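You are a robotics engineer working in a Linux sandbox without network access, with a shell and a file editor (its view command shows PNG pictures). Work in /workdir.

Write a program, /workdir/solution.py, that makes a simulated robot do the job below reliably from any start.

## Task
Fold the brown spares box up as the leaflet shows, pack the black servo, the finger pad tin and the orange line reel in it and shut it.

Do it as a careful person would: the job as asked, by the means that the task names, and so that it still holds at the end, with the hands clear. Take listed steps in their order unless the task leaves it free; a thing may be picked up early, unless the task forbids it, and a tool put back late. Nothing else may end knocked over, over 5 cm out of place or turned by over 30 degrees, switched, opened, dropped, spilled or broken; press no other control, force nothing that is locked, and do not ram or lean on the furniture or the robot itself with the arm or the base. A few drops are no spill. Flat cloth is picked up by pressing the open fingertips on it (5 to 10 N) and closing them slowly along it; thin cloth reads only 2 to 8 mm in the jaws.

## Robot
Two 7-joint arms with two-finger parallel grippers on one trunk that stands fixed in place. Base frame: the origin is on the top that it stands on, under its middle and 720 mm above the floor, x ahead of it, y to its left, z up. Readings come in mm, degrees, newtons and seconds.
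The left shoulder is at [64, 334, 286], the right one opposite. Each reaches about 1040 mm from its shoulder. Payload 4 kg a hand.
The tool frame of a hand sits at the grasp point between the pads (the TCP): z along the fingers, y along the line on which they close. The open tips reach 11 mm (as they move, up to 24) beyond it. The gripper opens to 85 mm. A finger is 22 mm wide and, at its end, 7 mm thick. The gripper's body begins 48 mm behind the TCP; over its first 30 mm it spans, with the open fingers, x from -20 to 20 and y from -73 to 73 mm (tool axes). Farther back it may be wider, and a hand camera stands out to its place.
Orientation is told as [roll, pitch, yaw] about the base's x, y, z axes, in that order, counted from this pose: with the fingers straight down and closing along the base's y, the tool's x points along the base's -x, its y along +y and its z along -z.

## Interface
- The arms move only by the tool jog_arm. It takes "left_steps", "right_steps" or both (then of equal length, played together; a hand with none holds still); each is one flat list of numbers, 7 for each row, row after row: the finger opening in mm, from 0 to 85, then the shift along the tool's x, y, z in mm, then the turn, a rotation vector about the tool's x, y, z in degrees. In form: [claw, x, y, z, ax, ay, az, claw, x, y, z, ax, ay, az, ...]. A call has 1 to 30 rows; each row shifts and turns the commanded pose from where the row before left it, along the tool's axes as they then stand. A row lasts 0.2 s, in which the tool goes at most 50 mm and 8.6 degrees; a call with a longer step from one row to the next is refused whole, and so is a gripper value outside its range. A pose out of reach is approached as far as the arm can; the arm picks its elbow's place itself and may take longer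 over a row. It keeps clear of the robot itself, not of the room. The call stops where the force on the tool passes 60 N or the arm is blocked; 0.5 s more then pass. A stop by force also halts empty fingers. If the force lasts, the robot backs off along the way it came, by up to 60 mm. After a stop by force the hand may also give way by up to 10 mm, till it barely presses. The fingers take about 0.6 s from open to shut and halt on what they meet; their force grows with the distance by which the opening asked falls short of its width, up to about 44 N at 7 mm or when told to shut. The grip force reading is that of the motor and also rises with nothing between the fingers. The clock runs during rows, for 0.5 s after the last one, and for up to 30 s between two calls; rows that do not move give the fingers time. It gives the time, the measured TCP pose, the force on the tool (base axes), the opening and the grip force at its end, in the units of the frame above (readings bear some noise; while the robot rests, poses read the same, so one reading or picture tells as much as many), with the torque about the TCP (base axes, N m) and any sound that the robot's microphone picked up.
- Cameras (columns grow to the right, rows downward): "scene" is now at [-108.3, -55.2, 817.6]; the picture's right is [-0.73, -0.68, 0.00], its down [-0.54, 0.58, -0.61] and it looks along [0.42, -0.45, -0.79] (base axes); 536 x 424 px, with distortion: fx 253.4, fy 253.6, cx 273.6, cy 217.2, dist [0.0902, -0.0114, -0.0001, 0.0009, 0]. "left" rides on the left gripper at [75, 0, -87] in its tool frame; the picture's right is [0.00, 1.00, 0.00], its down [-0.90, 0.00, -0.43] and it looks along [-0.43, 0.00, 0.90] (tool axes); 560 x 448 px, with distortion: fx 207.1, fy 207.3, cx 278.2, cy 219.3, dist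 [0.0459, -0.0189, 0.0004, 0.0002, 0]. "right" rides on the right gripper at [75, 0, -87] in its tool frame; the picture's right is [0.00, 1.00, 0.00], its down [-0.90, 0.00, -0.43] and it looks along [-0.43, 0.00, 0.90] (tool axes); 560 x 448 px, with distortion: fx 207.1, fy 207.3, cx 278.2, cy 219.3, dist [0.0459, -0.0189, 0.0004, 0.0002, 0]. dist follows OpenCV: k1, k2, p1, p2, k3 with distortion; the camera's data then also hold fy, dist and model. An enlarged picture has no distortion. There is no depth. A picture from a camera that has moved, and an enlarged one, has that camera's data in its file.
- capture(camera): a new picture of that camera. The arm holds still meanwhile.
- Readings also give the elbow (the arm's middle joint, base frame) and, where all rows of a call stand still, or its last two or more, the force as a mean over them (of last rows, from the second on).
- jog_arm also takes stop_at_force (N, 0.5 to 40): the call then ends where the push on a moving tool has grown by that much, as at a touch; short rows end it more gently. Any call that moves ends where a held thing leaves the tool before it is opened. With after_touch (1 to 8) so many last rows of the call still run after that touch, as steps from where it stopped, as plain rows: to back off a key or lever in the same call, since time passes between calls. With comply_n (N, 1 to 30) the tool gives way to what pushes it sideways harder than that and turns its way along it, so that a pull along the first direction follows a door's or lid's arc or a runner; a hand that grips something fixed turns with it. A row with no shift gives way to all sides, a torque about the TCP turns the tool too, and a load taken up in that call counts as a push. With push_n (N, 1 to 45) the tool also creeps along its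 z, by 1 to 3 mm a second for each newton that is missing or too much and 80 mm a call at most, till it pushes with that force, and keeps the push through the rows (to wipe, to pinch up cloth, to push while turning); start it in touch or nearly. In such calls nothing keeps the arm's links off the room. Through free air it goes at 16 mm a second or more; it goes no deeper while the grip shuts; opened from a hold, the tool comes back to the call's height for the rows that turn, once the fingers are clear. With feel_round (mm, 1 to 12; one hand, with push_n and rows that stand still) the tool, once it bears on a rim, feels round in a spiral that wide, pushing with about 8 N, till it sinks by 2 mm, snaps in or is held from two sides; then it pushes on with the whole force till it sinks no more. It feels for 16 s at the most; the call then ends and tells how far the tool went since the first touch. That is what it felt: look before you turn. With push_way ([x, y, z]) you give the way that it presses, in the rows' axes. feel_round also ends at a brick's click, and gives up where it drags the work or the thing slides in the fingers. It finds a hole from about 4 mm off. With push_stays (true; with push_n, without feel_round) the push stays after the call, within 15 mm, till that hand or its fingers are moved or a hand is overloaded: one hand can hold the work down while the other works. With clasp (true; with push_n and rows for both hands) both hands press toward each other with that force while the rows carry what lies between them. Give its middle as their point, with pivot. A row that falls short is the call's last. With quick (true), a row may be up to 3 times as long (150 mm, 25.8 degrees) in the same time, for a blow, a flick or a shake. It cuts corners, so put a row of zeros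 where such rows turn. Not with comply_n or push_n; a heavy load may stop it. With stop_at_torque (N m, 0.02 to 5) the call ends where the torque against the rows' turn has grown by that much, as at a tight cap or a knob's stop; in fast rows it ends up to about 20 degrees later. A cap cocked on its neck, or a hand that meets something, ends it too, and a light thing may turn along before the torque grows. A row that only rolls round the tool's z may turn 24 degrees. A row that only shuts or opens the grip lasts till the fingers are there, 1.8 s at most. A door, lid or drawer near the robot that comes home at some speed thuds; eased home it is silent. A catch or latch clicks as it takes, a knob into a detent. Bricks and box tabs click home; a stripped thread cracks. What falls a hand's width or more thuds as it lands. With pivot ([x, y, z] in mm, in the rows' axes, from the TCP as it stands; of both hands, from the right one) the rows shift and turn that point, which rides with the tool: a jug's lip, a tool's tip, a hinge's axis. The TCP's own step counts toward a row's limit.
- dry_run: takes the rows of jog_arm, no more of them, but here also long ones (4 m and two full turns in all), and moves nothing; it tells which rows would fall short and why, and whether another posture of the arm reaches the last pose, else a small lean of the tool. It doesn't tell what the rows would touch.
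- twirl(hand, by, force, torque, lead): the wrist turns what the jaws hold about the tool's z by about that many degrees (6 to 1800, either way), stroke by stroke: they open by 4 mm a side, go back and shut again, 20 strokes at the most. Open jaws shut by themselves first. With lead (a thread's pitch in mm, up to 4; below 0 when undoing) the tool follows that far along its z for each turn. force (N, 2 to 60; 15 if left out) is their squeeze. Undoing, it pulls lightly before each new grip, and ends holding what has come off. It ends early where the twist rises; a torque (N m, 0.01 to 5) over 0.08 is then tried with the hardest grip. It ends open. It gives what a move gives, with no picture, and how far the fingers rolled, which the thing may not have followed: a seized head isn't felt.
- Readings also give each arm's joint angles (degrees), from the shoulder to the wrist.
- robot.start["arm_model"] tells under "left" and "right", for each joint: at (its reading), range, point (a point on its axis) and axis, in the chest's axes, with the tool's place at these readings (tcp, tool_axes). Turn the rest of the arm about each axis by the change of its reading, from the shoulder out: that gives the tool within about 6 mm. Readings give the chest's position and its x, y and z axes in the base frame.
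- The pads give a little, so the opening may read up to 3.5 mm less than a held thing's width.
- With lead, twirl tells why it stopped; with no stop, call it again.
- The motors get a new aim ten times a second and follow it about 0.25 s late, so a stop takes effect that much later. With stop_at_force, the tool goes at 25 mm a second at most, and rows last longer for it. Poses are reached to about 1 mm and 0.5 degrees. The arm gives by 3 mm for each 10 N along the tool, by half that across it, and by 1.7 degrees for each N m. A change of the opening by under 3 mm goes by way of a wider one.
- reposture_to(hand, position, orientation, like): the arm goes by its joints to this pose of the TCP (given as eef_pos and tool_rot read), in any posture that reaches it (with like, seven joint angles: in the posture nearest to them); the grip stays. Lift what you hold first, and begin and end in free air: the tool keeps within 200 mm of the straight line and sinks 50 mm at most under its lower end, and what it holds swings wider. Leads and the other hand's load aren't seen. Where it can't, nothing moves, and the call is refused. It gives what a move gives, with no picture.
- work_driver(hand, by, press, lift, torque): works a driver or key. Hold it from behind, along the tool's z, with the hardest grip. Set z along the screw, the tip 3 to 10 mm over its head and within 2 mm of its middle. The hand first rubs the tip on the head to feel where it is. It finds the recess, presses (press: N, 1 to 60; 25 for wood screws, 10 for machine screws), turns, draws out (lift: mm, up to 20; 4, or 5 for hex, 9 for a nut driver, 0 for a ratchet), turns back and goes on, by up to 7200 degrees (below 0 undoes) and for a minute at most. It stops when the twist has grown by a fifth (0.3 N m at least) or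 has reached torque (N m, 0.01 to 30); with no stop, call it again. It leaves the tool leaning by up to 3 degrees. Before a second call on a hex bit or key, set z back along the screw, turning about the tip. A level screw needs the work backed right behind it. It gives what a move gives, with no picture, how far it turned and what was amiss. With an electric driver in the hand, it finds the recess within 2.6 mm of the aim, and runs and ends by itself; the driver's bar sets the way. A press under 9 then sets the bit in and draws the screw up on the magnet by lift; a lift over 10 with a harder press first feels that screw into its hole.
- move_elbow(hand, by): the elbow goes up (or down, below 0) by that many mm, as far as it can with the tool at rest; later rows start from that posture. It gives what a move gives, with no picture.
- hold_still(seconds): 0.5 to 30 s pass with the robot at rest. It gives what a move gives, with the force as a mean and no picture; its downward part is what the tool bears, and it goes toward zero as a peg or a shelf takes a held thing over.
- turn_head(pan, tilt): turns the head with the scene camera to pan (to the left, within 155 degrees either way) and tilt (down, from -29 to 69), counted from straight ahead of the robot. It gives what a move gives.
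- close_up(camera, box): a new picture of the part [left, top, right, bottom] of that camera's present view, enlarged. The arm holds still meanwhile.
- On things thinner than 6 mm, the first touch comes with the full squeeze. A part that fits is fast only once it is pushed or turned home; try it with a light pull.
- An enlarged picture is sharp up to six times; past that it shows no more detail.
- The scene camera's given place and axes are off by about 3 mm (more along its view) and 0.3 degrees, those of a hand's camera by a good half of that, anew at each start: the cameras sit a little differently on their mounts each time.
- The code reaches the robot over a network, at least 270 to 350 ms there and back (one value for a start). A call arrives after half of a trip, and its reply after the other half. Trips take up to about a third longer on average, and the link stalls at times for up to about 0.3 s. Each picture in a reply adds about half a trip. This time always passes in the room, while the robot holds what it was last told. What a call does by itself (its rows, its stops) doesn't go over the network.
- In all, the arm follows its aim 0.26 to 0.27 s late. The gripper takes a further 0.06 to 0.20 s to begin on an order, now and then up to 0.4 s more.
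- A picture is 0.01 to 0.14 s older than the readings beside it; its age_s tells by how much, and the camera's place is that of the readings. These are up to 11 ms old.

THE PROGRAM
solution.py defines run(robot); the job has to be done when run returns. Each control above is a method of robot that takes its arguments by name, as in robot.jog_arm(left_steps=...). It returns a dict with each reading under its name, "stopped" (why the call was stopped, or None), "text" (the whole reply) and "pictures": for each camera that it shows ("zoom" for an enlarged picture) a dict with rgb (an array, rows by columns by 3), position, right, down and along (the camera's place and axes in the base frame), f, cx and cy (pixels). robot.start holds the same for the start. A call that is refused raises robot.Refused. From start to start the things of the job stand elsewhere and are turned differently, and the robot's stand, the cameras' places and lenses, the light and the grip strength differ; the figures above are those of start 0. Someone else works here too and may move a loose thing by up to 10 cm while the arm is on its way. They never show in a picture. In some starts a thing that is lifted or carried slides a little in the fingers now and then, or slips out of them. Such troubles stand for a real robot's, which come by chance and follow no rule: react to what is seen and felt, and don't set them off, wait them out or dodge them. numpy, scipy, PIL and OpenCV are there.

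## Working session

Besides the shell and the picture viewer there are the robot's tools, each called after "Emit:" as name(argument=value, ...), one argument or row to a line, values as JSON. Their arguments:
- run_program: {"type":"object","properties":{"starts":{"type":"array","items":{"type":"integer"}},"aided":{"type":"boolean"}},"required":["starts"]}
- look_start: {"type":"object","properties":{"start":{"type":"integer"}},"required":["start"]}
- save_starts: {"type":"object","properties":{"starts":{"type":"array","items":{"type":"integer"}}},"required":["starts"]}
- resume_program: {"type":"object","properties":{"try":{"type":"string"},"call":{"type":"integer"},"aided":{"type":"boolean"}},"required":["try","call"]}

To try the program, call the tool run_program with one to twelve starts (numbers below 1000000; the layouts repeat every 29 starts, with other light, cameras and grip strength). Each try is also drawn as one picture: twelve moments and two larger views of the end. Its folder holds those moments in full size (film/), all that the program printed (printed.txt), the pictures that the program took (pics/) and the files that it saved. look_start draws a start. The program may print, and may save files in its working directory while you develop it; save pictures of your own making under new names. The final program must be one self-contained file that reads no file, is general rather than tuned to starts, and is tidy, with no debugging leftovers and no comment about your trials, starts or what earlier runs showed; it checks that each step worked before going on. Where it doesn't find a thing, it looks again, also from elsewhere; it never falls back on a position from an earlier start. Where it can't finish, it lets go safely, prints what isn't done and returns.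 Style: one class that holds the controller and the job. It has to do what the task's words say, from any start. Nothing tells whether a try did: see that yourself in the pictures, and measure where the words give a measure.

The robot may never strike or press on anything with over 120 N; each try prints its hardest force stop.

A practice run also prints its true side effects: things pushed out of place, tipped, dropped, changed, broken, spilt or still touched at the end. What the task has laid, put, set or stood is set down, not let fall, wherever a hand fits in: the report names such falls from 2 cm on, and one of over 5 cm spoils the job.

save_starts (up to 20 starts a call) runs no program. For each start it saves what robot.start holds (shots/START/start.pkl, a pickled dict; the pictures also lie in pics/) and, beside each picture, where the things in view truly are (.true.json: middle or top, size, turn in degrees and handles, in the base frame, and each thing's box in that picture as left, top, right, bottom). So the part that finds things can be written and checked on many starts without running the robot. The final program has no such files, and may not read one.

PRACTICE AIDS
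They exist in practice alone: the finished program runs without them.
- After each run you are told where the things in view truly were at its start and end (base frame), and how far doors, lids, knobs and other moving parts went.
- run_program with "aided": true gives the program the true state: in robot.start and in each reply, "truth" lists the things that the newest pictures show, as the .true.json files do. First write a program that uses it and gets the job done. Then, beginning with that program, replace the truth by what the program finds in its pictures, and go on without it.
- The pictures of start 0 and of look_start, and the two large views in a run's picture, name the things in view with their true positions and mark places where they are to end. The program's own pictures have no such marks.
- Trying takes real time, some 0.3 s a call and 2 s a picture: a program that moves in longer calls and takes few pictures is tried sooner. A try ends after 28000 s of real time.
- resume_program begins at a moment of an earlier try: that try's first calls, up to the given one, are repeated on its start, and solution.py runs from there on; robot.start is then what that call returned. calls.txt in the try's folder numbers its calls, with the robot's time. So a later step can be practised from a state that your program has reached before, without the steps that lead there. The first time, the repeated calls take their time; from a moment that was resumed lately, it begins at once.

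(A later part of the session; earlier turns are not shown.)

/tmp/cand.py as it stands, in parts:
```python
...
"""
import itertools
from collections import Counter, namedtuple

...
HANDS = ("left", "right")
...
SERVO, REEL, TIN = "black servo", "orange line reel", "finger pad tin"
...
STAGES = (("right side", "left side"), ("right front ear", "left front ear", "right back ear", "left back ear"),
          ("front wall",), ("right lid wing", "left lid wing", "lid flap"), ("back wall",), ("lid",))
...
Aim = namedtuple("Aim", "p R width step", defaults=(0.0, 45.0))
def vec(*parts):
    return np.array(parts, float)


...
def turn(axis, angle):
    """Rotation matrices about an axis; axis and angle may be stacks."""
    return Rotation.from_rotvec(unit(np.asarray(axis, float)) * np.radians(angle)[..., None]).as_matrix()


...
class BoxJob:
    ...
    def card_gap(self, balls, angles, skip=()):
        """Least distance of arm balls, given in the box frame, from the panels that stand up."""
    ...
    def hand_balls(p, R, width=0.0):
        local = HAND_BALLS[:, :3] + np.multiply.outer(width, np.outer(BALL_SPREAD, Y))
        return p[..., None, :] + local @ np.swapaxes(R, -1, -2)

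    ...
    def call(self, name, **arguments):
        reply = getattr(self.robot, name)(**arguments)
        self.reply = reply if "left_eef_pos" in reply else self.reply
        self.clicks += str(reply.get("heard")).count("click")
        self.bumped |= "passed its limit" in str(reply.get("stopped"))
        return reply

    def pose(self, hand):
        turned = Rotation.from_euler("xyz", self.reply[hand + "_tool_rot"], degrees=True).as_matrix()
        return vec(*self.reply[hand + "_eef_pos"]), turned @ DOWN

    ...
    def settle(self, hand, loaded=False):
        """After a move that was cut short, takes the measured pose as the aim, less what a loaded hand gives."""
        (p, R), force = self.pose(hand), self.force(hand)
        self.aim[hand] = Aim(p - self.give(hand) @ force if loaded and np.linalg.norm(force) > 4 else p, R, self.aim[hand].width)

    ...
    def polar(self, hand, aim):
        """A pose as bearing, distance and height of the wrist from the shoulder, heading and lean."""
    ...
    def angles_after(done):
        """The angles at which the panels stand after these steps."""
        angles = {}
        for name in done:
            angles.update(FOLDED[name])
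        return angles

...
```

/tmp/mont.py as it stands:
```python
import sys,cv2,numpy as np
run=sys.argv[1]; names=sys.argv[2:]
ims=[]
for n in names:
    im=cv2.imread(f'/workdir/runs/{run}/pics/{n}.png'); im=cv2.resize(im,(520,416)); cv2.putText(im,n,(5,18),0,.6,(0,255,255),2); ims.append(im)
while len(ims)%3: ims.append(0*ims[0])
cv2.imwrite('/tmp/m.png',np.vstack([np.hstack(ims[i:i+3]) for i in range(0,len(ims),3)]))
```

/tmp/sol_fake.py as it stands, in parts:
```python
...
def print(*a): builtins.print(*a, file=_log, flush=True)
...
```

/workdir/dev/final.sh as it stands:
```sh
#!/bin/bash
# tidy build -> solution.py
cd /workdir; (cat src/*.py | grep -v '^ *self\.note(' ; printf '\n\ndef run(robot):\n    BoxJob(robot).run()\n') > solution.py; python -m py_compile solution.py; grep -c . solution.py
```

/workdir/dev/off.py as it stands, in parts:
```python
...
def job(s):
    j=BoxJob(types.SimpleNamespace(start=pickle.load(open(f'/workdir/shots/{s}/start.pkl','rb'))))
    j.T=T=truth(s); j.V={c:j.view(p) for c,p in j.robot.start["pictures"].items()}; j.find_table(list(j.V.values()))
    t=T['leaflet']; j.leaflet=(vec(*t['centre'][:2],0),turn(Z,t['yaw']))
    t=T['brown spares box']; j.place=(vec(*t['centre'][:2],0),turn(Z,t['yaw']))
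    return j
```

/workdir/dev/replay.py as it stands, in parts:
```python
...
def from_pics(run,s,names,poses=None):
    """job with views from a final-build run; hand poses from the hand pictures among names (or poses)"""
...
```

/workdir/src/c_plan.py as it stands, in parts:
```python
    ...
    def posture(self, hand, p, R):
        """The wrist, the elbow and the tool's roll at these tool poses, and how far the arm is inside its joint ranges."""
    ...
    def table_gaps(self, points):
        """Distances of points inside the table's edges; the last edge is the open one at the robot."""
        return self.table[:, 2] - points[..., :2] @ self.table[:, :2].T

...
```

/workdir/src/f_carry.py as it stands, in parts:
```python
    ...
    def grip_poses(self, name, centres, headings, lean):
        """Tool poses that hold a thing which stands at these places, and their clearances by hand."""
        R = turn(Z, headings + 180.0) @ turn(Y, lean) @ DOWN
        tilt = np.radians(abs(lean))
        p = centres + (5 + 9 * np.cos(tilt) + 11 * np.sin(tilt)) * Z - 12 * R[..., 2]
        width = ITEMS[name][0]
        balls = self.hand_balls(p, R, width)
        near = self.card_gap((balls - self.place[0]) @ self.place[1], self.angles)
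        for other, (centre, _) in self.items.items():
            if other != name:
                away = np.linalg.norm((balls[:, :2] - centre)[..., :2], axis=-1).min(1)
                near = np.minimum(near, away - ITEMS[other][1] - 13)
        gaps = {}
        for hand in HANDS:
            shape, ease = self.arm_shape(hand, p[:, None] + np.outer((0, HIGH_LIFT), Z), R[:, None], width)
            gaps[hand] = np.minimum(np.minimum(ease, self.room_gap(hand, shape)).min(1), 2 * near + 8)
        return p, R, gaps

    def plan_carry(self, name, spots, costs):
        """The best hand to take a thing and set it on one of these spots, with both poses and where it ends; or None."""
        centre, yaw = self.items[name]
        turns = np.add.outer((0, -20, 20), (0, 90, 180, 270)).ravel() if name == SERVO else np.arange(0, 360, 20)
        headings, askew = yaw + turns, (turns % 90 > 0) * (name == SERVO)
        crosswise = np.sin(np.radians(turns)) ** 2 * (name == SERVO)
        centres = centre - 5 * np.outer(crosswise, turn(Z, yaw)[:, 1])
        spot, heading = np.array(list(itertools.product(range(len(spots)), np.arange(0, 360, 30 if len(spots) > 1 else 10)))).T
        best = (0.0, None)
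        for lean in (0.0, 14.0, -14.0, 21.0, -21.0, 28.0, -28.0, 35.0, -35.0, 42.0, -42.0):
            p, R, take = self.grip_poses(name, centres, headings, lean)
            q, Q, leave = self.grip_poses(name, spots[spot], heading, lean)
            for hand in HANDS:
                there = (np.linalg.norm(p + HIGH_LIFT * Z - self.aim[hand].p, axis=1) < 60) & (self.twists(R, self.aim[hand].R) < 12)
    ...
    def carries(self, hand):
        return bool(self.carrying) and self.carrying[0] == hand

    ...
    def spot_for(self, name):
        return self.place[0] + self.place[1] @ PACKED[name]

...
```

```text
start 147: the program ran to its end; ended at 787 s after 339 calls; force stops 0; side effects: none; picture: runs/083_start147/film.png
truly, at the start (base frame, mm): brown spares box middle [225.0, 120.0, 2.0], turned -5.0 degrees; black servo middle [64.0, -155.0, 10.0], turned 34.0 degrees; brown spares box inside top [225.0, 122.0, 3.0], turned -5.0 degrees; finger pad tin middle [166.0, -149.0, 10.0], turned -140.0 degrees; orange line reel middle [465.0, -87.0, 10.0], turned 90.0 degrees; leaflet middle [515.0, 276.0, 133.0], turned -86.0 degrees; brown spares box right back ear middle [351.0, 231.0, 2.0], turned to 0.0 degrees (shut 90.0, open 0.0); brown spares box right side middle [341.0, 110.0, 2.0], turned to 0.0 degrees (shut 90.0, open 0.0); brown spares box right lid wing middle [351.0, 351.0, 2.0], turned to 0.0 degrees (shut 90.0, open 0.0); brown spares box back wall middle [235.0, 241.0, 2.0], turned to -0.0 degrees (shut 90.0, open 0.0); brown spares box right front ear middle [330.0, -12.0, 2.0], turned to -0.0 degrees (shut 90.0, open 0.0); brown spares box lid middle [245.0, 356.0, 2.0], turned to 0.0 degrees (shut 90.0, open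 0.0); brown spares box front wall middle [215.0, -1.0, 2.0], turned to -0.0 degrees (shut 90.0, open 0.0); brown spares box wall top middle [213.0, -29.0, 2.0], turned to -0.0 degrees (shut 90.0, open 0.0); brown spares box inner wall middle [210.0, -56.0, 2.0], turned to 0.0 degrees (shut 90.0, open 0.0); brown spares box left back ear middle [120.0, 250.0, 2.0], turned to 0.0 degrees (shut 90.0, open 0.0)
truly, at the end (base frame, mm): leaflet middle [515.0, 276.0, 133.0], turned -86.0 degrees; brown spares box wall top middle [278.0, -170.0, 51.0], turned to 88.2 degrees (shut 90.0, open 0.0); brown spares box inner wall middle [278.0, -166.0, 27.0], turned to 91.0 degrees (shut 90.0, open 0.0); brown spares box back wall middle [279.0, 21.0, 26.0], turned to 87.5 degrees (shut 90.0, open 0.0); brown spares box right side middle [370.0, -77.0, 26.0], turned to 89.4 degrees (shut 90.0, open 0.0); brown spares box lid middle [279.0, -69.0, 49.0], turned to 93.7 degrees (shut 90.0, open 0.0); brown spares box left lid wing middle [195.0, -72.0, 30.0], turned to 99.5 degrees (shut 90.0, open 0.0); brown spares box left side middle [187.0, -76.0, 26.0], turned to 89.5 degrees (shut 90.0, open 0.0)
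truly, parts that move: brown spares box right back ear turns from 90 (shut) to 0 (open) degrees: 0 at the start, -77.7 to 148.9 on the way, 89.5 at the end; brown spares box right side turns from 90 (shut) to 0 (open) degrees: 0 at the start, 0 to 161 on the way, 89.4 at the end; brown spares box right lid wing turns from 90 (shut) to 0 (open) degrees: 0 at the start, 0 to 172 on the way, 98.2 at the end; brown spares box back wall turns from 90 (shut) to 0 (open) degrees: -0 at the start, -0.9 to 90.5 on the way, 87.5 at the end; brown spares box right front ear turns from 90 (shut) to 0 (open) degrees: -0 at the start, -77.7 to 162.1 on the way, 89.6 at the end; brown spares box lid turns from 90 (shut) to 0 (open) degrees: 0 at the start, -5.2 to 93.7 on the way, 93.7 at the end; brown spares box front wall turns from 90 (shut) to 0 (open) degrees: -0 at the start, -0.1 to 90.9 on the way, 89.4 at the end; brown spares box wall top turns from 90 (shut) to 0 (open) degrees: -0 at the start, -0 to 96.8 on the way, 88.2 at the end
The box is folded, packed and shut.

start 148: the program ran to its end; ended at 957 s after 450 calls; force stops 0; side effects: none; picture: runs/083_start148/film.png
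truly, at the start (base frame, mm): brown spares box middle [233.0, 197.0, 2.0], turned -5.0 degrees; black servo middle [169.0, -198.0, 10.0], turned 165.0 degrees; brown spares box inside top [233.0, 199.0, 3.0], turned -5.0 degrees; finger pad tin middle [261.0, -74.0, 10.0], turned -125.0 degrees; orange line reel middle [399.0, -44.0, 10.0], turned 27.0 degrees; leaflet middle [490.0, 226.0, 133.0], turned -90.0 degrees; brown spares box right back ear middle [358.0, 308.0, 2.0], turned to 0.0 degrees (shut 90.0, open 0.0); brown spares box right front ear middle [338.0, 65.0, 2.0], turned to -0.0 degrees (shut 90.0, open 0.0); brown spares box right lid wing middle [359.0, 428.0, 2.0], turned to 0.0 degrees (shut 90.0, open 0.0); brown spares box right side middle [348.0, 187.0, 2.0], turned to 0.0 degrees (shut 90.0, open 0.0); brown spares box inner wall middle [218.0, 21.0, 2.0], turned to 0.0 degrees (shut 90.0, open 0.0); brown spares box wall top middle [220.0, 49.0, 2.0], turned to -0.0 degrees (shut 90.0, open 0.0); brown spares box front wall middle [223.0, 76.0, 2.0], turned to -0.0 degrees (shut 90.0, open 0.0); brown spares box back wall middle [243.0, 318.0, 2.0], turned to -0.0 degrees (shut 90.0, open 0.0); brown spares box lid middle [253.0, 434.0, 2.0], turned to 0.0 degrees (shut 90.0, open 0.0); brown spares box left front ear middle [107.0, 85.0, 2.0], turned to -0.0 degrees (shut 90.0, open 0.0)
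truly, at the end (base frame, mm): brown spares box middle [324.0, 375.0, 2.0], turned -91.0 degrees; black servo middle [414.0, 387.0, 13.0], turned 89.0 degrees; brown spares box inside top [326.0, 375.0, 3.0], turned -91.0 degrees; finger pad tin middle [377.0, 424.0, 13.0], turned 170.0 degrees; orange line reel middle [268.0, 259.0, 25.0], turned 0.0 degrees; leaflet middle [572.0, 668.0, 133.0], turned -90.0 degrees; brown spares box left back ear middle [421.0, 437.0, 26.0], turned to 86.5 degrees (shut 90.0, open 0.0); brown spares box left side middle [327.0, 467.0, 26.0], turned to 89.1 degrees (shut 90.0, open 0.0); brown spares box left lid wing middle [566.0, 452.0, 25.0], turned to 100.7 degrees (shut 90.0, open 0.0); brown spares box back wall middle [445.0, 372.0, 2.0], turned to 1.1 degrees (shut 90.0, open 0.0); brown spares box lid middle [561.0, 369.0, 6.0], turned to 1.0 degrees (shut 90.0, open 0.0); brown spares box right back ear middle [418.0, 309.0, 26.0], turned to 84.7 degrees (shut 90.0, open 0.0); brown spares box wall top middle [231.0, 377.0, 51.0], turned to 85.5 degrees (shut 90.0, open 0.0); brown spares box inner wall middle [234.0, 377.0, 27.0], turned to 93.7 degrees (shut 90.0, open 0.0); brown spares box front wall middle [227.0, 377.0, 26.0], turned to 89.4 degrees (shut 90.0, open 0.0); brown spares box lid flap middle [660.0, 366.0, 28.0], turned to 67.4 degrees (shut 90.0, open 0.0)
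truly, parts that move: brown spares box right back ear turns from 90 (shut) to 0 (open) degrees: 0 at the start, -78.8 to 150.7 on the way, 84.7 at the end; brown spares box right front ear turns from 90 (shut) to 0 (open) degrees: -0 at the start, -78.9 to 156 on the way, 89.6 at the end; brown spares box right lid wing turns from 90 (shut) to 0 (open) degrees: 0 at the start, 0 to 172 on the way, 101 at the end; brown spares box right side turns from 90 (shut) to 0 (open) degrees: 0 at the start, 0 to 161.6 on the way, 90.3 at the end; brown spares box inner wall turns from 90 (shut) to 0 (open) degrees: 0 at the start, 0 to 108.5 on the way, 93.7 at the end; brown spares box wall top turns from 90 (shut) to 0 (open) degrees: -0 at the start, -0 to 96.5 on the way, 85.5 at the end; brown spares box front wall turns from 90 (shut) to 0 (open) degrees: -0 at the start, -0.1 to 90.8 on the way, 89.4 at the end; brown spares box back wall turns from 90 (shut) to 0 (open) degrees: -0 at the start, -3 to 8.5 on the way, 1.1 at the end
Not finished, as the box was not seen. Not folded: back wall, lid. Not packed: orange line reel.
```

```bash
cd /workdir; cat runs/083_start146/printed.txt runs/083_start148/printed.txt; ls runs/083_start148/pics/*.png | sed 's/.*\///;s/.png//' | tail -90 | tr '\n' ' '; echo; ls runs/083_start146/pics/*.png | sed 's/.*\///;s/.png//' | tail -110 | tr '\n' ' '
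```

```text
Not finished, as no free way for the arms. Not folded: back wall, lid. Not packed: finger pad tin, orange line reel.
Not finished, as the box was not seen. Not folded: back wall, lid. Not packed: orange line reel.
170_left 171_right 178_left 179_right 187_left 188_right 195_left 196_right 201_left 202_right 209_left 210_right 218_right 224_right 230_left 231_right 238_left 239_right 245_left 246_right 271_left 272_right 277_left 278_right 290_left 291_right 294_left 295_right 306_left 307_right 312_left 313_right 321_left 322_right 327_left 344_left 347_left 354_scene 355_left 356_right 357_left 358_right 359_scene 361_left 373_left 377_left 384_scene 385_left 386_right 387_left 388_right 389_scene 392_right 394_right 405_right 411_left 416_scene 417_left 418_right 420_scene 424_right 435_right 443_scene 444_left 445_right 447_scene 451_scene 452_left 453_right 455_scene 459_scene 460_left 461_right 463_scene 467_scene 468_left 469_right 471_scene 475_scene 476_left 477_right 479_scene 483_scene 484_left 485_right 487_scene 491_scene 492_left 493_right 495_scene 
005_scene 008_left 014_left 030_left 039_right 057_right 062_left 068_left 070_scene 074_left 079_left 085_left 090_left 093_left 098_left 105_left 106_right 116_left 117_right 123_left 124_right 133_left 134_right 139_left 140_right 147_left 148_right 155_left 156_right 163_left 164_right 171_left 172_right 176_scene 177_left 178_right 184_left 197_left 200_right 212_right 223_right 230_right 239_left 240_right 247_left 248_right 253_left 254_right 261_left 262_right 266_left 267_right 293_left 294_right 308_scene 309_left 310_right 314_left 326_left 331_right 337_right 353_scene 354_left 355_right 363_scene 364_left 365_right 369_right 375_right 384_left 385_right 396_left 397_right 404_left 405_right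 414_left 415_right 420_left 421_right 430_left 431_right 437_left 452_left 466_scene 467_left 468_right 476_scene 477_left 478_right 489_scene 490_left 491_right 504_scene 505_left 506_right 519_scene 520_left 521_right 532_scene 533_left 534_right 548_scene 549_left 550_right 563_scene 564_left 565_right 577_scene 578_left 579_right 
```

View /workdir/runs/083_start146/film.png

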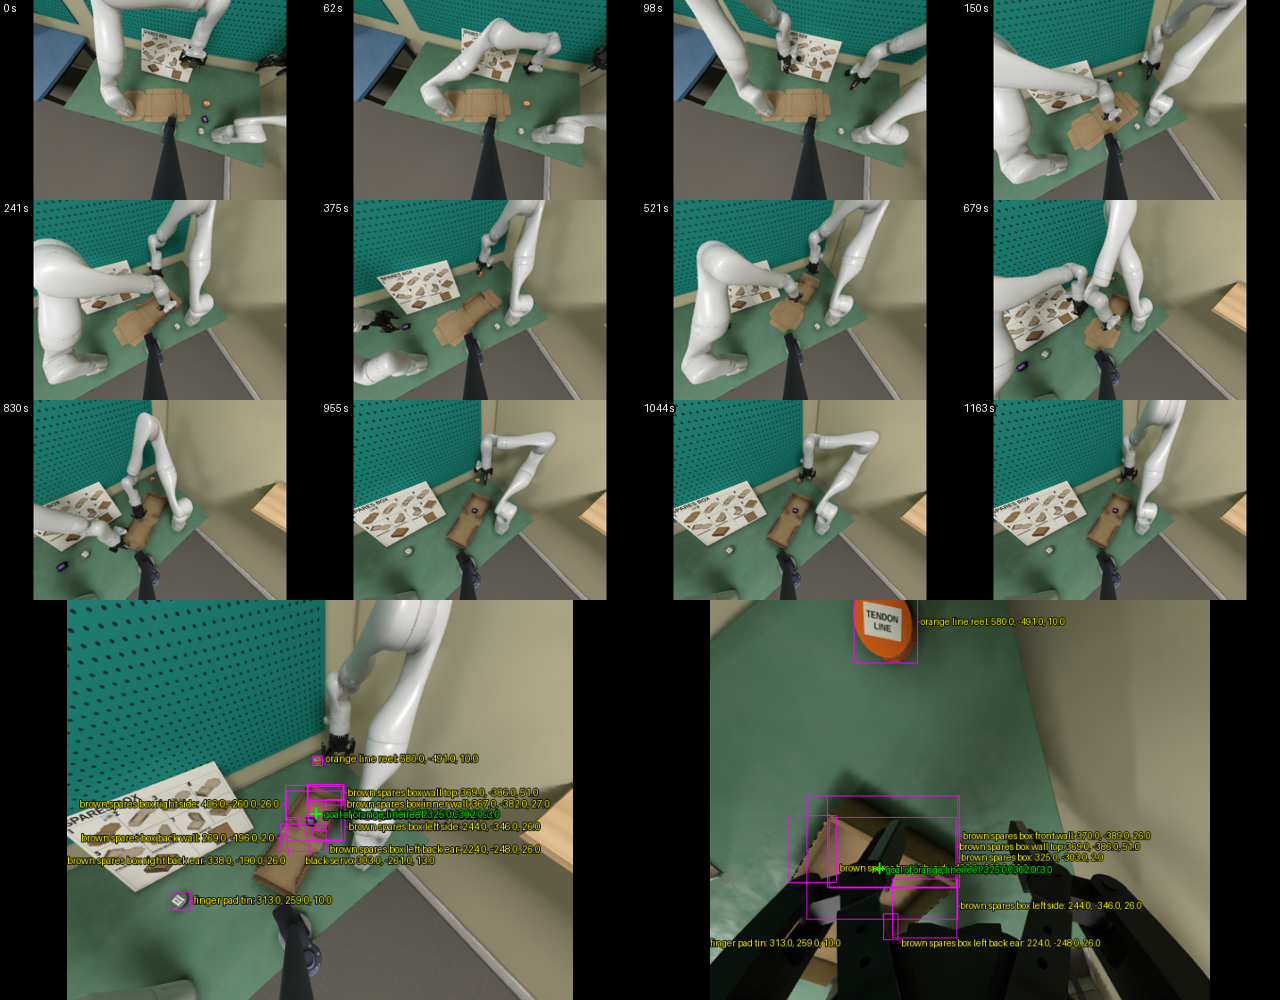

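View /workdir/runs/083_start148/film.png

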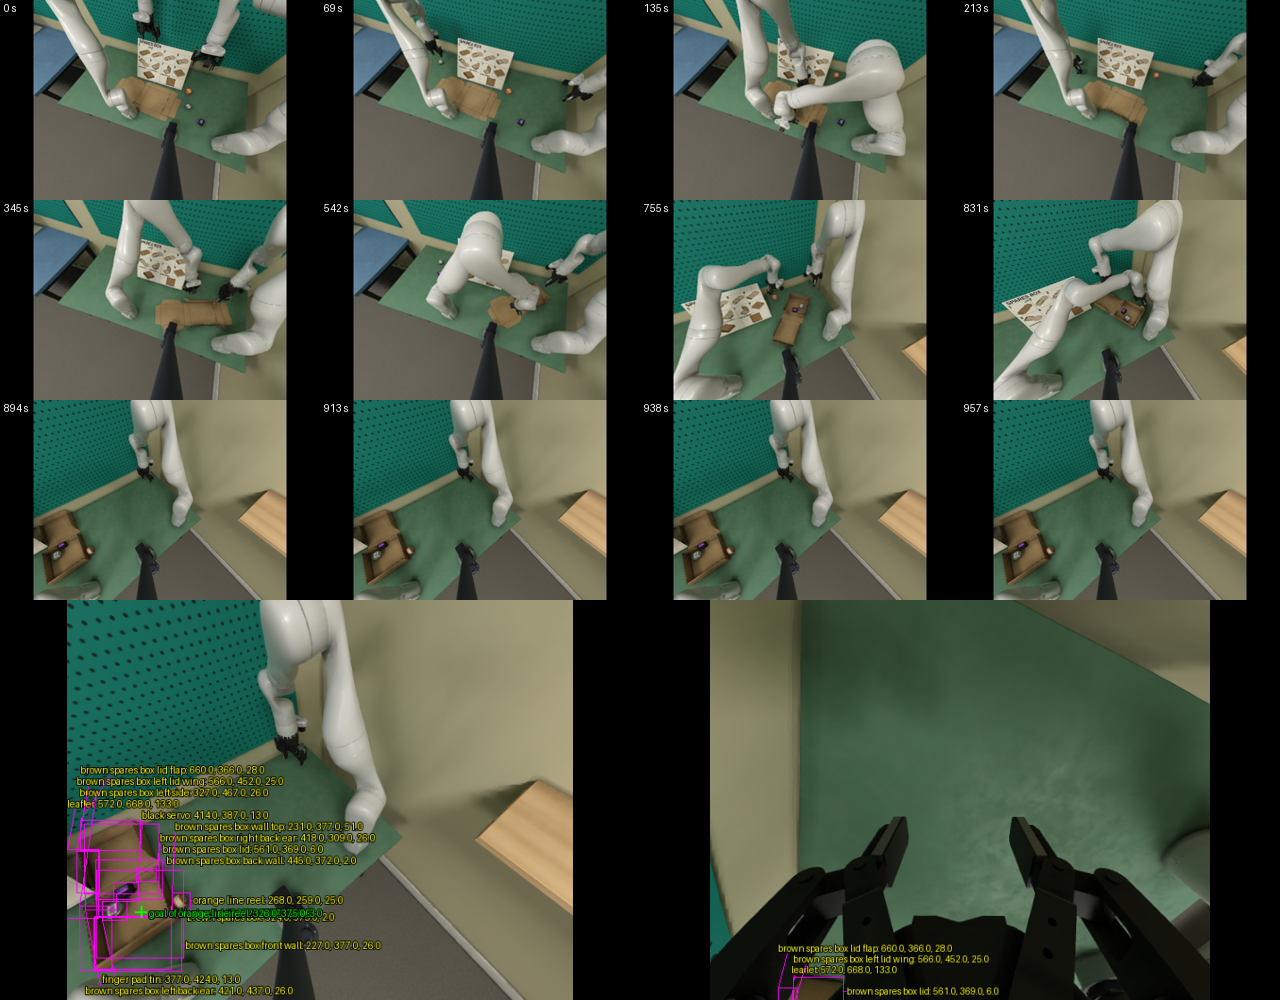

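```bash
cd /workdir && python /tmp/mont.py 083_start148 377_left 384_scene 389_scene 392_right 394_right 405_right 411_left 416_scene 420_scene 424_right 435_right 443_scene; echo 148; sed -n '300,402p' runs/083_start148/calls.txt | awk '{printf "%s %s %s; ",$1,int($2),$4}'; echo; echo 146; sed -n '385,470p' runs/083_start146/calls.txt | awk '{printf "%s %s %s; ",$1,int($2),$4}'; sed -n 1,21p src/c_plan.py
```

```text
148
300 699 jog_arm; 301 703 jog_arm; 302 703 capture; 303 705 jog_arm; 304 707 jog_arm; 305 709 jog_arm; 306 711 jog_arm; 307 713 turn_head; 308 713 capture; 309 714 capture; 310 714 capture; 311 715 capture; 312 716 capture; 313 717 capture; 314 718 jog_arm; 315 719 capture; 316 721 jog_arm; 317 723 jog_arm; 318 725 jog_arm; 319 726 jog_arm; 320 728 jog_arm; 321 734 jog_arm; 322 740 jog_arm; 323 741 jog_arm; 324 744 jog_arm; 325 745 jog_arm; 326 747 jog_arm; 327 747 capture; 328 751 jog_arm; 329 755 jog_arm; 330 755 capture; 331 757 jog_arm; 332 759 jog_arm; 333 761 jog_arm; 334 763 jog_arm; 335 766 jog_arm; 336 768 turn_head; 337 768 capture; 338 769 capture; 339 769 capture; 340 770 capture; 341 771 capture; 342 772 capture; 343 777 jog_arm; 344 779 jog_arm; 345 779 capture; 346 783 jog_arm; 347 783 capture; 348 786 jog_arm; 349 788 jog_arm; 350 794 jog_arm; 351 795 jog_arm; 352 800 jog_arm; 353 801 move_elbow; 354 802 jog_arm; 355 805 jog_arm; 356 807 jog_arm; 357 809 jog_arm; 358 809 capture; 359 814 jog_arm; 360 818 jog_arm; 361 819 move_elbow; 362 822 jog_arm; 363 822 capture; 364 825 jog_arm; 365 826 jog_arm; 366 829 jog_arm; 367 831 turn_head; 368 831 capture; 369 831 capture; 370 832 capture; 371 835 turn_head; 372 835 capture; 373 841 jog_arm; 374 845 jog_arm; 375 848 jog_arm; 376 848 capture; 377 851 jog_arm; 378 853 jog_arm; 379 859 jog_arm;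 380 861 jog_arm; 381 865 jog_arm; 382 870 jog_arm; 383 871 jog_arm; 384 874 jog_arm; 385 876 jog_arm; 386 877 jog_arm; 387 878 capture; 388 880 jog_arm; 389 883 jog_arm; 390 884 move_elbow; 391 887 jog_arm; 392 888 move_elbow; 393 890 turn_head; 394 890 capture; 395 891 capture; 396 891 capture; 397 893 turn_head; 398 894 capture; 399 897 jog_arm; 400 898 jog_arm; 401 899 turn_head; 402 900 capture; 
146
385 850 move_elbow; 386 853 jog_arm; 387 854 move_elbow; 388 855 move_elbow; 389 856 capture; 390 858 jog_arm; 391 861 jog_arm; 392 863 jog_arm; 393 864 jog_arm; 394 867 jog_arm; 395 868 move_elbow; 396 870 move_elbow; 397 874 jog_arm; 398 879 jog_arm; 399 881 jog_arm; 400 884 jog_arm; 401 886 jog_arm; 402 888 jog_arm; 403 888 capture; 404 892 jog_arm; 405 896 jog_arm; 406 897 move_elbow; 407 900 jog_arm; 408 902 move_elbow; 409 903 move_elbow; 410 905 jog_arm; 411 906 move_elbow; 412 907 move_elbow; 413 908 jog_arm; 414 909 move_elbow; 415 911 move_elbow; 416 912 turn_head; 417 913 capture; 418 913 capture; 419 914 capture; 420 923 jog_arm; 421 924 move_elbow; 422 926 move_elbow; 423 927 jog_arm; 424 928 move_elbow; 425 929 move_elbow; 426 931 turn_head; 427 931 capture; 428 931 capture; 429 932 capture; 430 940 jog_arm; 431 942 move_elbow; 432 943 move_elbow; 433 944 jog_arm; 434 945 move_elbow; 435 946 move_elbow; 436 948 jog_arm; 437 949 move_elbow; 438 953 jog_arm; 439 954 turn_head; 440 955 capture; 441 955 capture; 442 956 capture; 443 965 jog_arm; 444 969 move_elbow; 445 972 jog_arm; 446 974 move_elbow; 447 975 move_elbow; 448 976 jog_arm; 449 977 move_elbow; 450 979 move_elbow; 451 980 jog_arm; 452 981 move_elbow; 453 986 jog_arm; 454 987 turn_head; 455 988 capture; 456 988 capture; 457 989 capture; 458 999 jog_arm; 459 1001 move_elbow; 460 1003 jog_arm; 461 1004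 move_elbow; 462 1005 move_elbow; 463 1006 jog_arm; 464 1008 move_elbow; 465 1009 move_elbow; 466 1010 jog_arm; 467 1011 move_elbow; 468 1015 jog_arm; 469 1017 turn_head; 470 1017 capture;     # ------------------------------------------------------------------ room and clearance

    def posture(self, hand, p, R):
        """The wrist, the elbow and the tool's roll at these tool poses, and how far the arm is inside its joint ranges."""
        shoulder, tool = self.shoulder[hand], R[..., 2]
        wrist = p - WRIST_TO_TCP * tool
        span = wrist - shoulder
        length = np.linalg.norm(span, axis=-1)
        ahead = unit(span * (1, 1, 0))
        bend = np.clip((UPPER_ARM ** 2 + length ** 2 - FOREARM ** 2) / (2 * UPPER_ARM * length), -1, 1)
        tilt = np.pi / 2 - np.arcsin(span[..., 2] / length) - np.arccos(bend)
        elbow = shoulder + UPPER_ARM * (np.sin(tilt)[..., None] * ahead + np.cos(tilt)[..., None] * Z)
        fore = unit(wrist - elbow)
        hinge = unit(np.cross(fore, tool))
        swing = np.degrees(np.arccos(np.clip(dot(hinge, np.cross(Z, ahead)), -1, 1)))
        pitch = np.degrees(np.arccos(np.clip(dot(fore, tool), -1, 1)))
        roll = np.degrees(np.arctan2(dot(hinge, R[..., 0]), -dot(hinge, R[..., 1])))
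        ease = np.minimum.reduce([length - 258, 712 - length, 2 * (112 - pitch), 2 * (pitch - 6), 95 - swing,
                                  165 - np.abs(roll), 3 * (np.degrees(tilt) + 2)])
        return wrist, elbow, roll, ease
```

View /tmp/m.png

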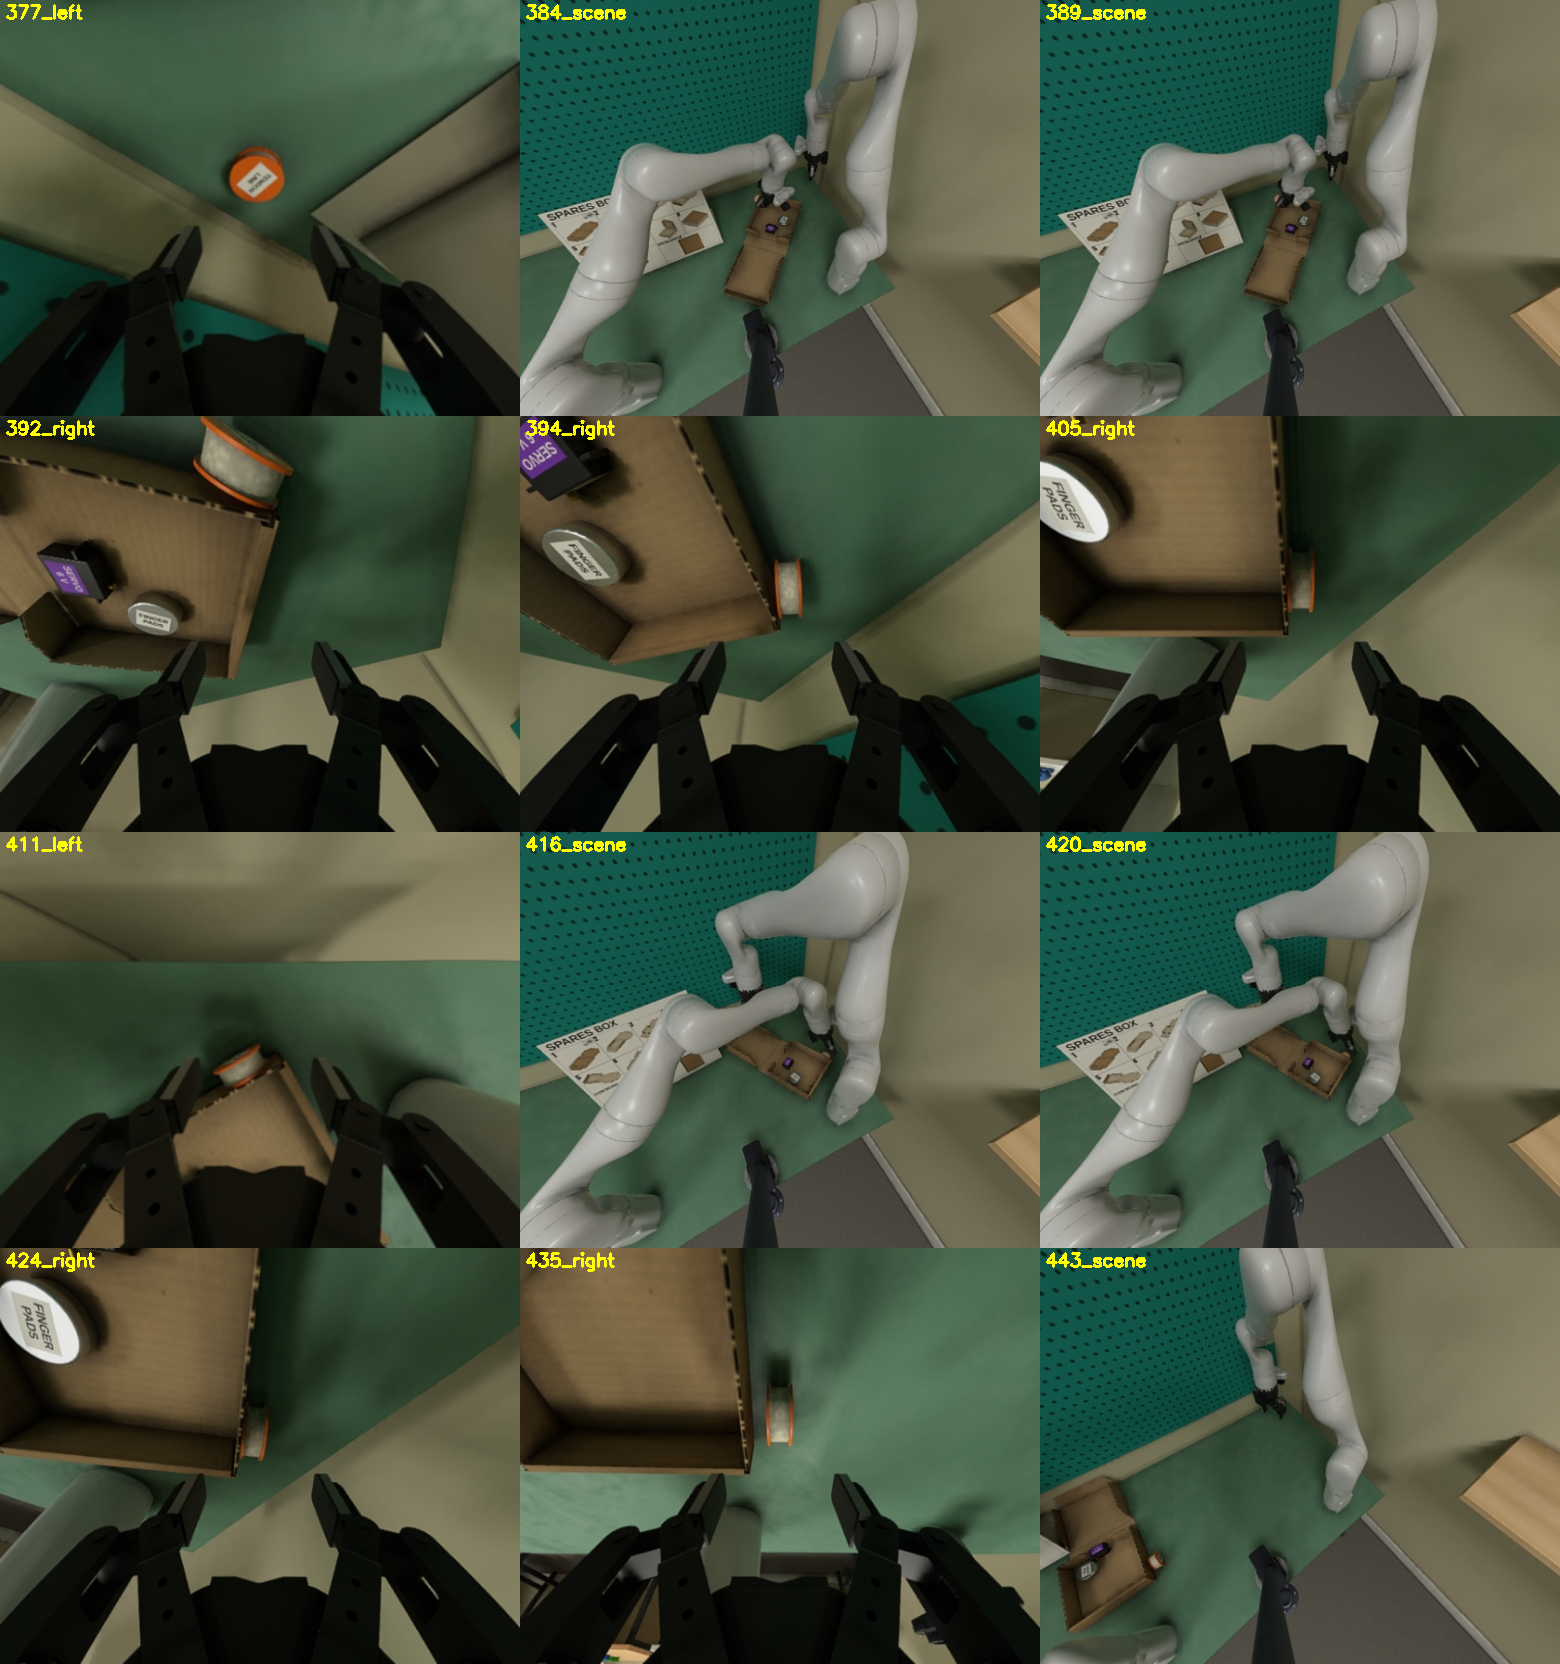

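```bash
cd /workdir && python /tmp/mont.py 083_start146 466_scene 476_scene 489_scene 504_scene 548_scene 577_scene; grep -n "def card_gap" -A22 src/c_plan.py; cat > /tmp/t.py <<'E'
import sys; sys.path.insert(0,'/workdir/dev')
from replay import *
for pair in (('430_left','431_right'),('437_left','431_right'),('452_left','468_right'),('467_left','468_right'),('477_left','478_right'),('490_left','491_right'),('505_left','506_right'),('549_left','550_right'),('578_left','579_right')):
    j=from_pics('083_start146',146,list(pair)); out=[pair[0]]
    for h in HANDS:
        p,R=j.pose(h); w,e,roll,ease=j.posture(h,p,R)
        out.append(f'{h} p {p.round()} pol {j.polar(h,Aim(p,R)).round()} elbow {e.round()} ease {ease:.0f} walls {j.table_gaps(e)[:3].round()}')
    print(*out,sep=' | ')
print(j.table,j.shoulder)
E
python /tmp/t.py
```

```text
90:    def card_gap(self, balls, angles, skip=()):
91-        """Least distance of arm balls, given in the box frame, from the panels that stand up."""
92-        gap = np.full(balls.shape[:-2], 999.0)
93-        for name, (R, t) in self.panel_frames(angles).items():
94-            if name not in skip and np.abs(R - np.eye(3)).max() > .05:
95-                outline = np.array(PANELS[name][3])
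96-                low, high = vec(*outline.min(0), 0), vec(*outline.max(0), CARD)
97-                local = (balls - t) @ R
98-                away = np.linalg.norm(local - np.clip(local, low, high), axis=-1)
99-                gap = np.minimum(gap, (away - self.radii[:balls.shape[-2]]).min(-1))
100-        return gap
101-
102-    @staticmethod
103-    def hand_balls(p, R, width=0.0):
104-        local = HAND_BALLS[:, :3] + np.multiply.outer(width, np.outer(BALL_SPREAD, Y))
105-        return p[..., None, :] + local @ np.swapaxes(R, -1, -2)
106-
107-    # ------------------------------------------------------------------ ways to hold and to push
108-
109-    @staticmethod
110-    def tool_turn(heading, lean):
111-        """Tool axes with the camera toward heading and the wrist leant along the vector lean, by its length."""
112-        lean = np.asarray(lean, float)
430_left | left p [198.  -4. 113.] pol [-57. 355. 130.  -5.  -0.  12.] elbow [152. 186. 671.] ease 63 walls [792. 488. 617.] | right p [ 271. -143.  100.] pol [ 20. 371.  85. -37.  21. -20.] elbow [ 265. -254.  646.] ease 71 walls [ 350.  383. 1059.]
437_left | left p [334. 382. 104.] pol [ 25. 303. 118.  64.   6.  13.] elbow [197. 393. 679.] ease 62 walls [998. 439. 411.] | right p [ 271. -143.  100.] pol [ 20. 371.  85. -37.  21. -20.] elbow [ 265. -254.  646.] ease 71 walls [ 350.  383. 1059.]
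452_left | left p [ 305. -257.  100.] pol [-61. 618. 115. 101.  -3.  14.] elbow [224.  36. 539.] ease 71 walls [641. 418. 768.] | right p [ 413. -106.  159.] pol [ 36. 496. 171.  42.  15.   5.] elbow [ 251. -190.  634.] ease 83 walls [415. 396. 995.]
467_left | left p [327. 630. 145.] pol [ 48. 403. 168.  -0.   0.  -0.] elbow [176. 460. 669.] ease 79 walls [1065.  459.  345.] | right p [ 413. -106.  159.] pol [ 36. 496. 171.  42.  15.   5.] elbow [ 251. -190.  634.] ease 83 walls [415. 396. 995.]
477_left | left p [327. 630. 145.] pol [ 48. 403. 168.  -0.   0.  -0.] elbow [176. 460. 669.] ease 79 walls [1065.  459.  345.] | right p [376. -60. 191.] pol [ 37. 487. 205.  19.  13.  -4.] elbow [ 231. -200.  648.] ease 77 walls [ 405.  415. 1005.]
490_left | left p [327. 628. 146.] pol [ 48. 401. 169.   0.   0.  -0.] elbow [175. 458. 670.] ease 79 walls [1063.  460.  346.] | right p [ 425. -469.  140.] pol [-22. 402. 163.  69.   2.  -1.] elbow [ 224. -396.  668.] ease 80 walls [ 209.  426. 1200.]
505_left | left p [327. 628. 146.] pol [ 48. 402. 170.  -0.   0.  -0.] elbow [175. 458. 670.] ease 78 walls [1063.  460.  346.] | right p [ 436. -481.  146.] pol [-23. 405. 170.  -1.   0.  -1.] elbow [ 221. -398.  669.] ease 79 walls [ 207.  429. 1203.]
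549_left | left p [327. 627. 146.] pol [ 48. 401. 170.   0.   0.  -0.] elbow [175. 458. 670.] ease 78 walls [1063.  460.  347.] | right p [ 428. -491.  146.] pol [-24. 402. 170.  70.   0.  -0.] elbow [ 217. -400.  670.] ease 78 walls [ 205.  432. 1205.]
578_left | left p [327. 627. 146.] pol [ 48. 398. 170.   0.  -0.  -0.] elbow [174. 456. 671.] ease 77 walls [1061.  461.  348.] | right p [ 430. -489.  146.] pol [-23. 402. 170.  70.  -0.  -0.] elbow [ 218. -399.  670.] ease 79 walls [ 206.  432. 1204.]
[[  0.   -1.  608.5]
 [  1.    0.  642.9]
 [ -0.    1.  801. ]
 [ -1.   -0.   51.8]] {'left': array([ 59.9, 329.9, 285.8]), 'right': array([  59.9, -330.1,  285.8])}
```

View /tmp/m.png

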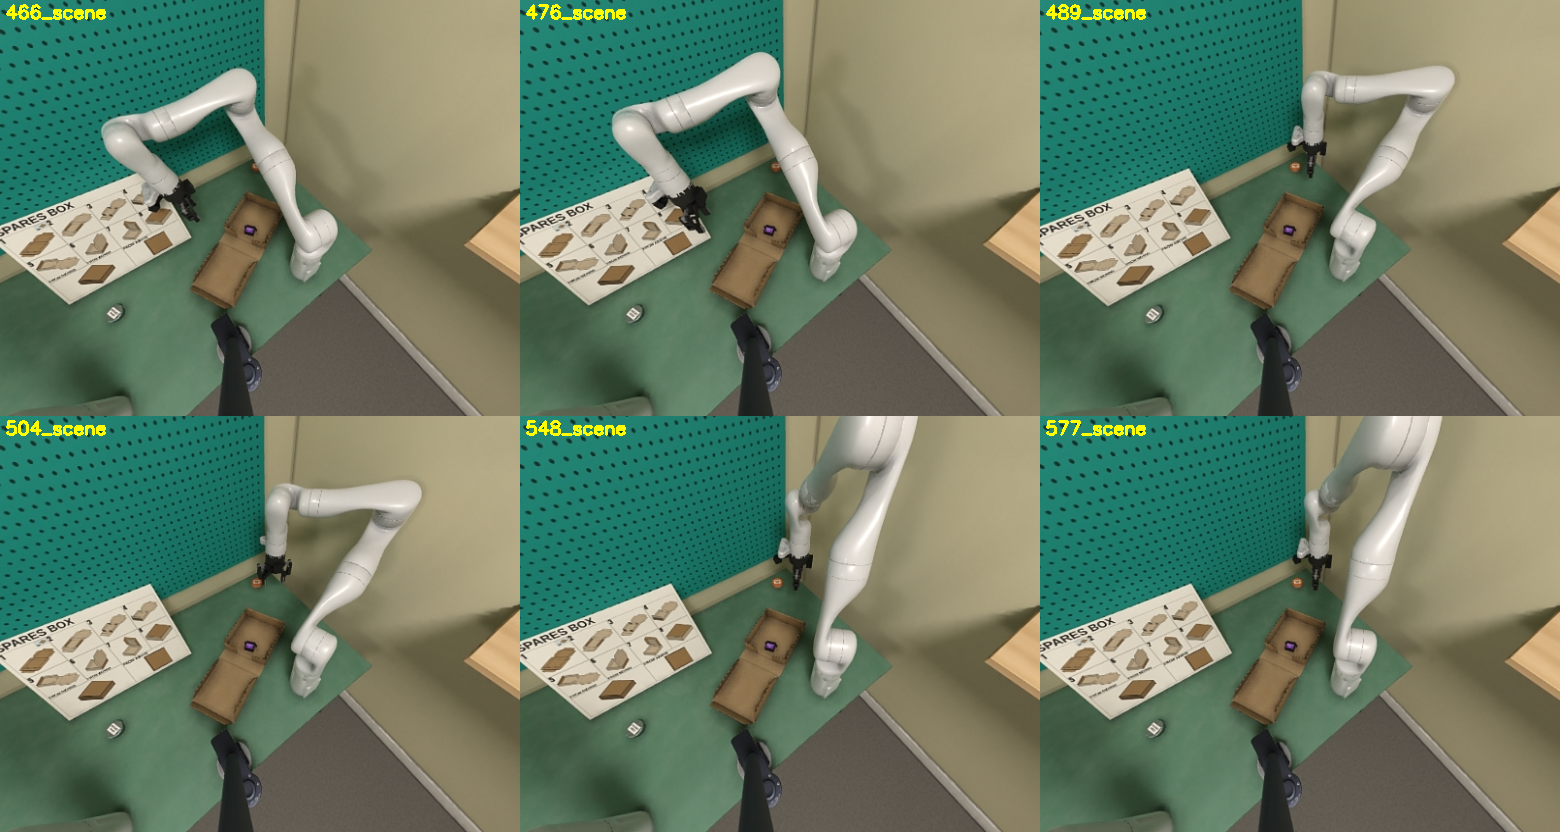

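```bash
cd /workdir; python - <<'E'
import sys
sys.path.insert(0,'dev'); from ed import sub
sub('src/f_carry.py','''        near = self.card_gap((balls - self.place[0]) @ self.place[1], self.angles)
''','''        near = self.card_gap((balls - self.place[0]) @ self.place[1], self.angles)
        for share in (0, .35, .7):
            between = self.hand_balls(p, R, share * width)[:, :2]
            near = np.minimum(near, 4 * (self.card_gap((between - self.place[0]) @ self.place[1], self.angles) + 5))
''','''        """Tool poses that hold a thing which stands at these places, and their clearances by hand."""''',
'''        """Tool poses that hold a thing which stands at these places, and their clearances by hand; no card may be between the jaws."""''')
sub('src/e_move.py','''        for hand in HANDS:
            off = self.posture(hand, *self.pose(hand))[1] - self.reply[hand + "_elbow"]
            if np.linalg.norm(off) > most:
                self.call("move_elbow", hand=hand, by=float(off[2] + 30))
''','''        for hand in HANDS:
            if np.linalg.norm(self.elbow_drift(hand)) > most:
                self.call("move_elbow", hand=hand, by=float(self.elbow_drift(hand)[2] + 30))
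                if np.linalg.norm(self.elbow_drift(hand)) > 200 and self.pose(hand)[0][2] > 95 and not self.carries(hand):
                    self.unwind(hand)

    def elbow_drift(self, hand):
        return self.posture(hand, *self.pose(hand))[1] - self.reply[hand + "_elbow"]

    def unwind(self, hand):
        """Takes an arm whose joints have wound up back to the posture with the elbow on top, if the robot finds a way."""
        sign, (p, R) = -np.sign(self.shoulder[hand][1]), self.pose(hand)
        bearing, _, _, roll, _, _ = self.polar(hand, Aim(p, R))
        like = [float(angle) for angle in (sign * bearing, 25, 0, 85, 0, 70, sign * roll)]
        with contextlib.suppress(self.robot.Refused):
            self.call("reposture_to", hand=hand, position=p.tolist(), orientation=list(self.reply[hand + "_tool_rot"]), like=like)
            self.settle(hand)
''')
sub('src/a_head.py','import itertools\n','import contextlib\nimport itertools\n')
E
cat > /tmp/t.py <<'E'
import sys; sys.path.insert(0,'/workdir/dev')
from replay import *
for s in (0,1,3,12):
    j=job(s)
    for h in HANDS:
        q=j.polar(h,j.aim[h]); sg=-np.sign(j.shoulder[h][1]); print(h,(sg*q[[0,3]]).round(),j.reply[h+'_joint angles'])
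print(j.arm_model['right']['range'])
j=job(3); j.place=(vec(400,-250,0),turn(Z,50.)); j.done=[n for s in STAGES[:4] for n in s]; j.angles=j.angles_after(j.done)
j.items={SERVO:(j.spot_for(SERVO),50.),TIN:(j.spot_for(TIN),0.)}
for x in (103,112,118,125,140,200):
    j.items[REEL]=(j.place[0]+j.place[1]@vec(x,-75,0),0.); r=j.plan_carry(REEL,j.spot_for(REEL)[None],np.zeros(1))
    print(x,r and (r[0],(r[1].R[:,1]@j.place[1]).round(2),(r[1].R[:,2]@j.place[1]).round(2),(r[2].R[:,2]@j.place[1]).round(2)))
E
python /tmp/t.py; bash dev/final.sh; awk 'length>140' solution.py | wc -l; cp solution.py /tmp/cand.py
```

```text
left [ 49. 131.] [48.3, 24.2, -0.5, 79.4, 0.2, 76.4, 131.2]
right [ -71. -109.] [-54.5, 26.5, 26.1, 86.0, -12.0, 70.3, -97.8]
left [ 51. 129.] [46.2, 28.5, -6.6, 82.8, 3.4, 68.9, 126.8]
right [ -34. -146.] [-19.2, 25.2, 23.3, 81.0, -10.0, 75.9, -137.0]
left [  -7. -173.] [33.0, 29.9, 62.3, 94.6, -27.6, 72.4, -145.2]
right [ 30. 150.] [9.7, 24.7, -30.2, 88.2, 12.9, 70.6, 138.1]
left [ 40. 140.] [33.8, 49.8, -22.2, 36.1, 16.9, 96.0, 133.2]
right [  -1. -179.] [-31.2, 27.7, -45.8, 91.4, 20.8, 69.8, 161.4]
[[-175.0, 175.0], [-126.0, 126.0], [-175.0, 175.0], [2.0, 145.0], [-175.0, 175.0], [-117.0, 117.0], [-175.0, 175.0]]
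103 None
112 ('right', array([-0.2, -1. ,  0. ]), array([ 0.,  0., -1.]), array([ 0.,  0., -1.]))
118 ('right', array([-0.2, -1. ,  0. ]), array([ 0.,  0., -1.]), array([ 0.,  0., -1.]))
125 ('right', array([-0.2, -1. ,  0. ]), array([ 0.,  0., -1.]), array([ 0.,  0., -1.]))
140 ('right', array([ 0.2, -1. ,  0. ]), array([ 0.,  0., -1.]), array([ 0.,  0., -1.]))
200 ('left', array([0.8, 0.6, 0. ]), array([ 0.2, -0.3, -0.9]), array([ 0.3, -0.2, -0.9]))
1793
0
```

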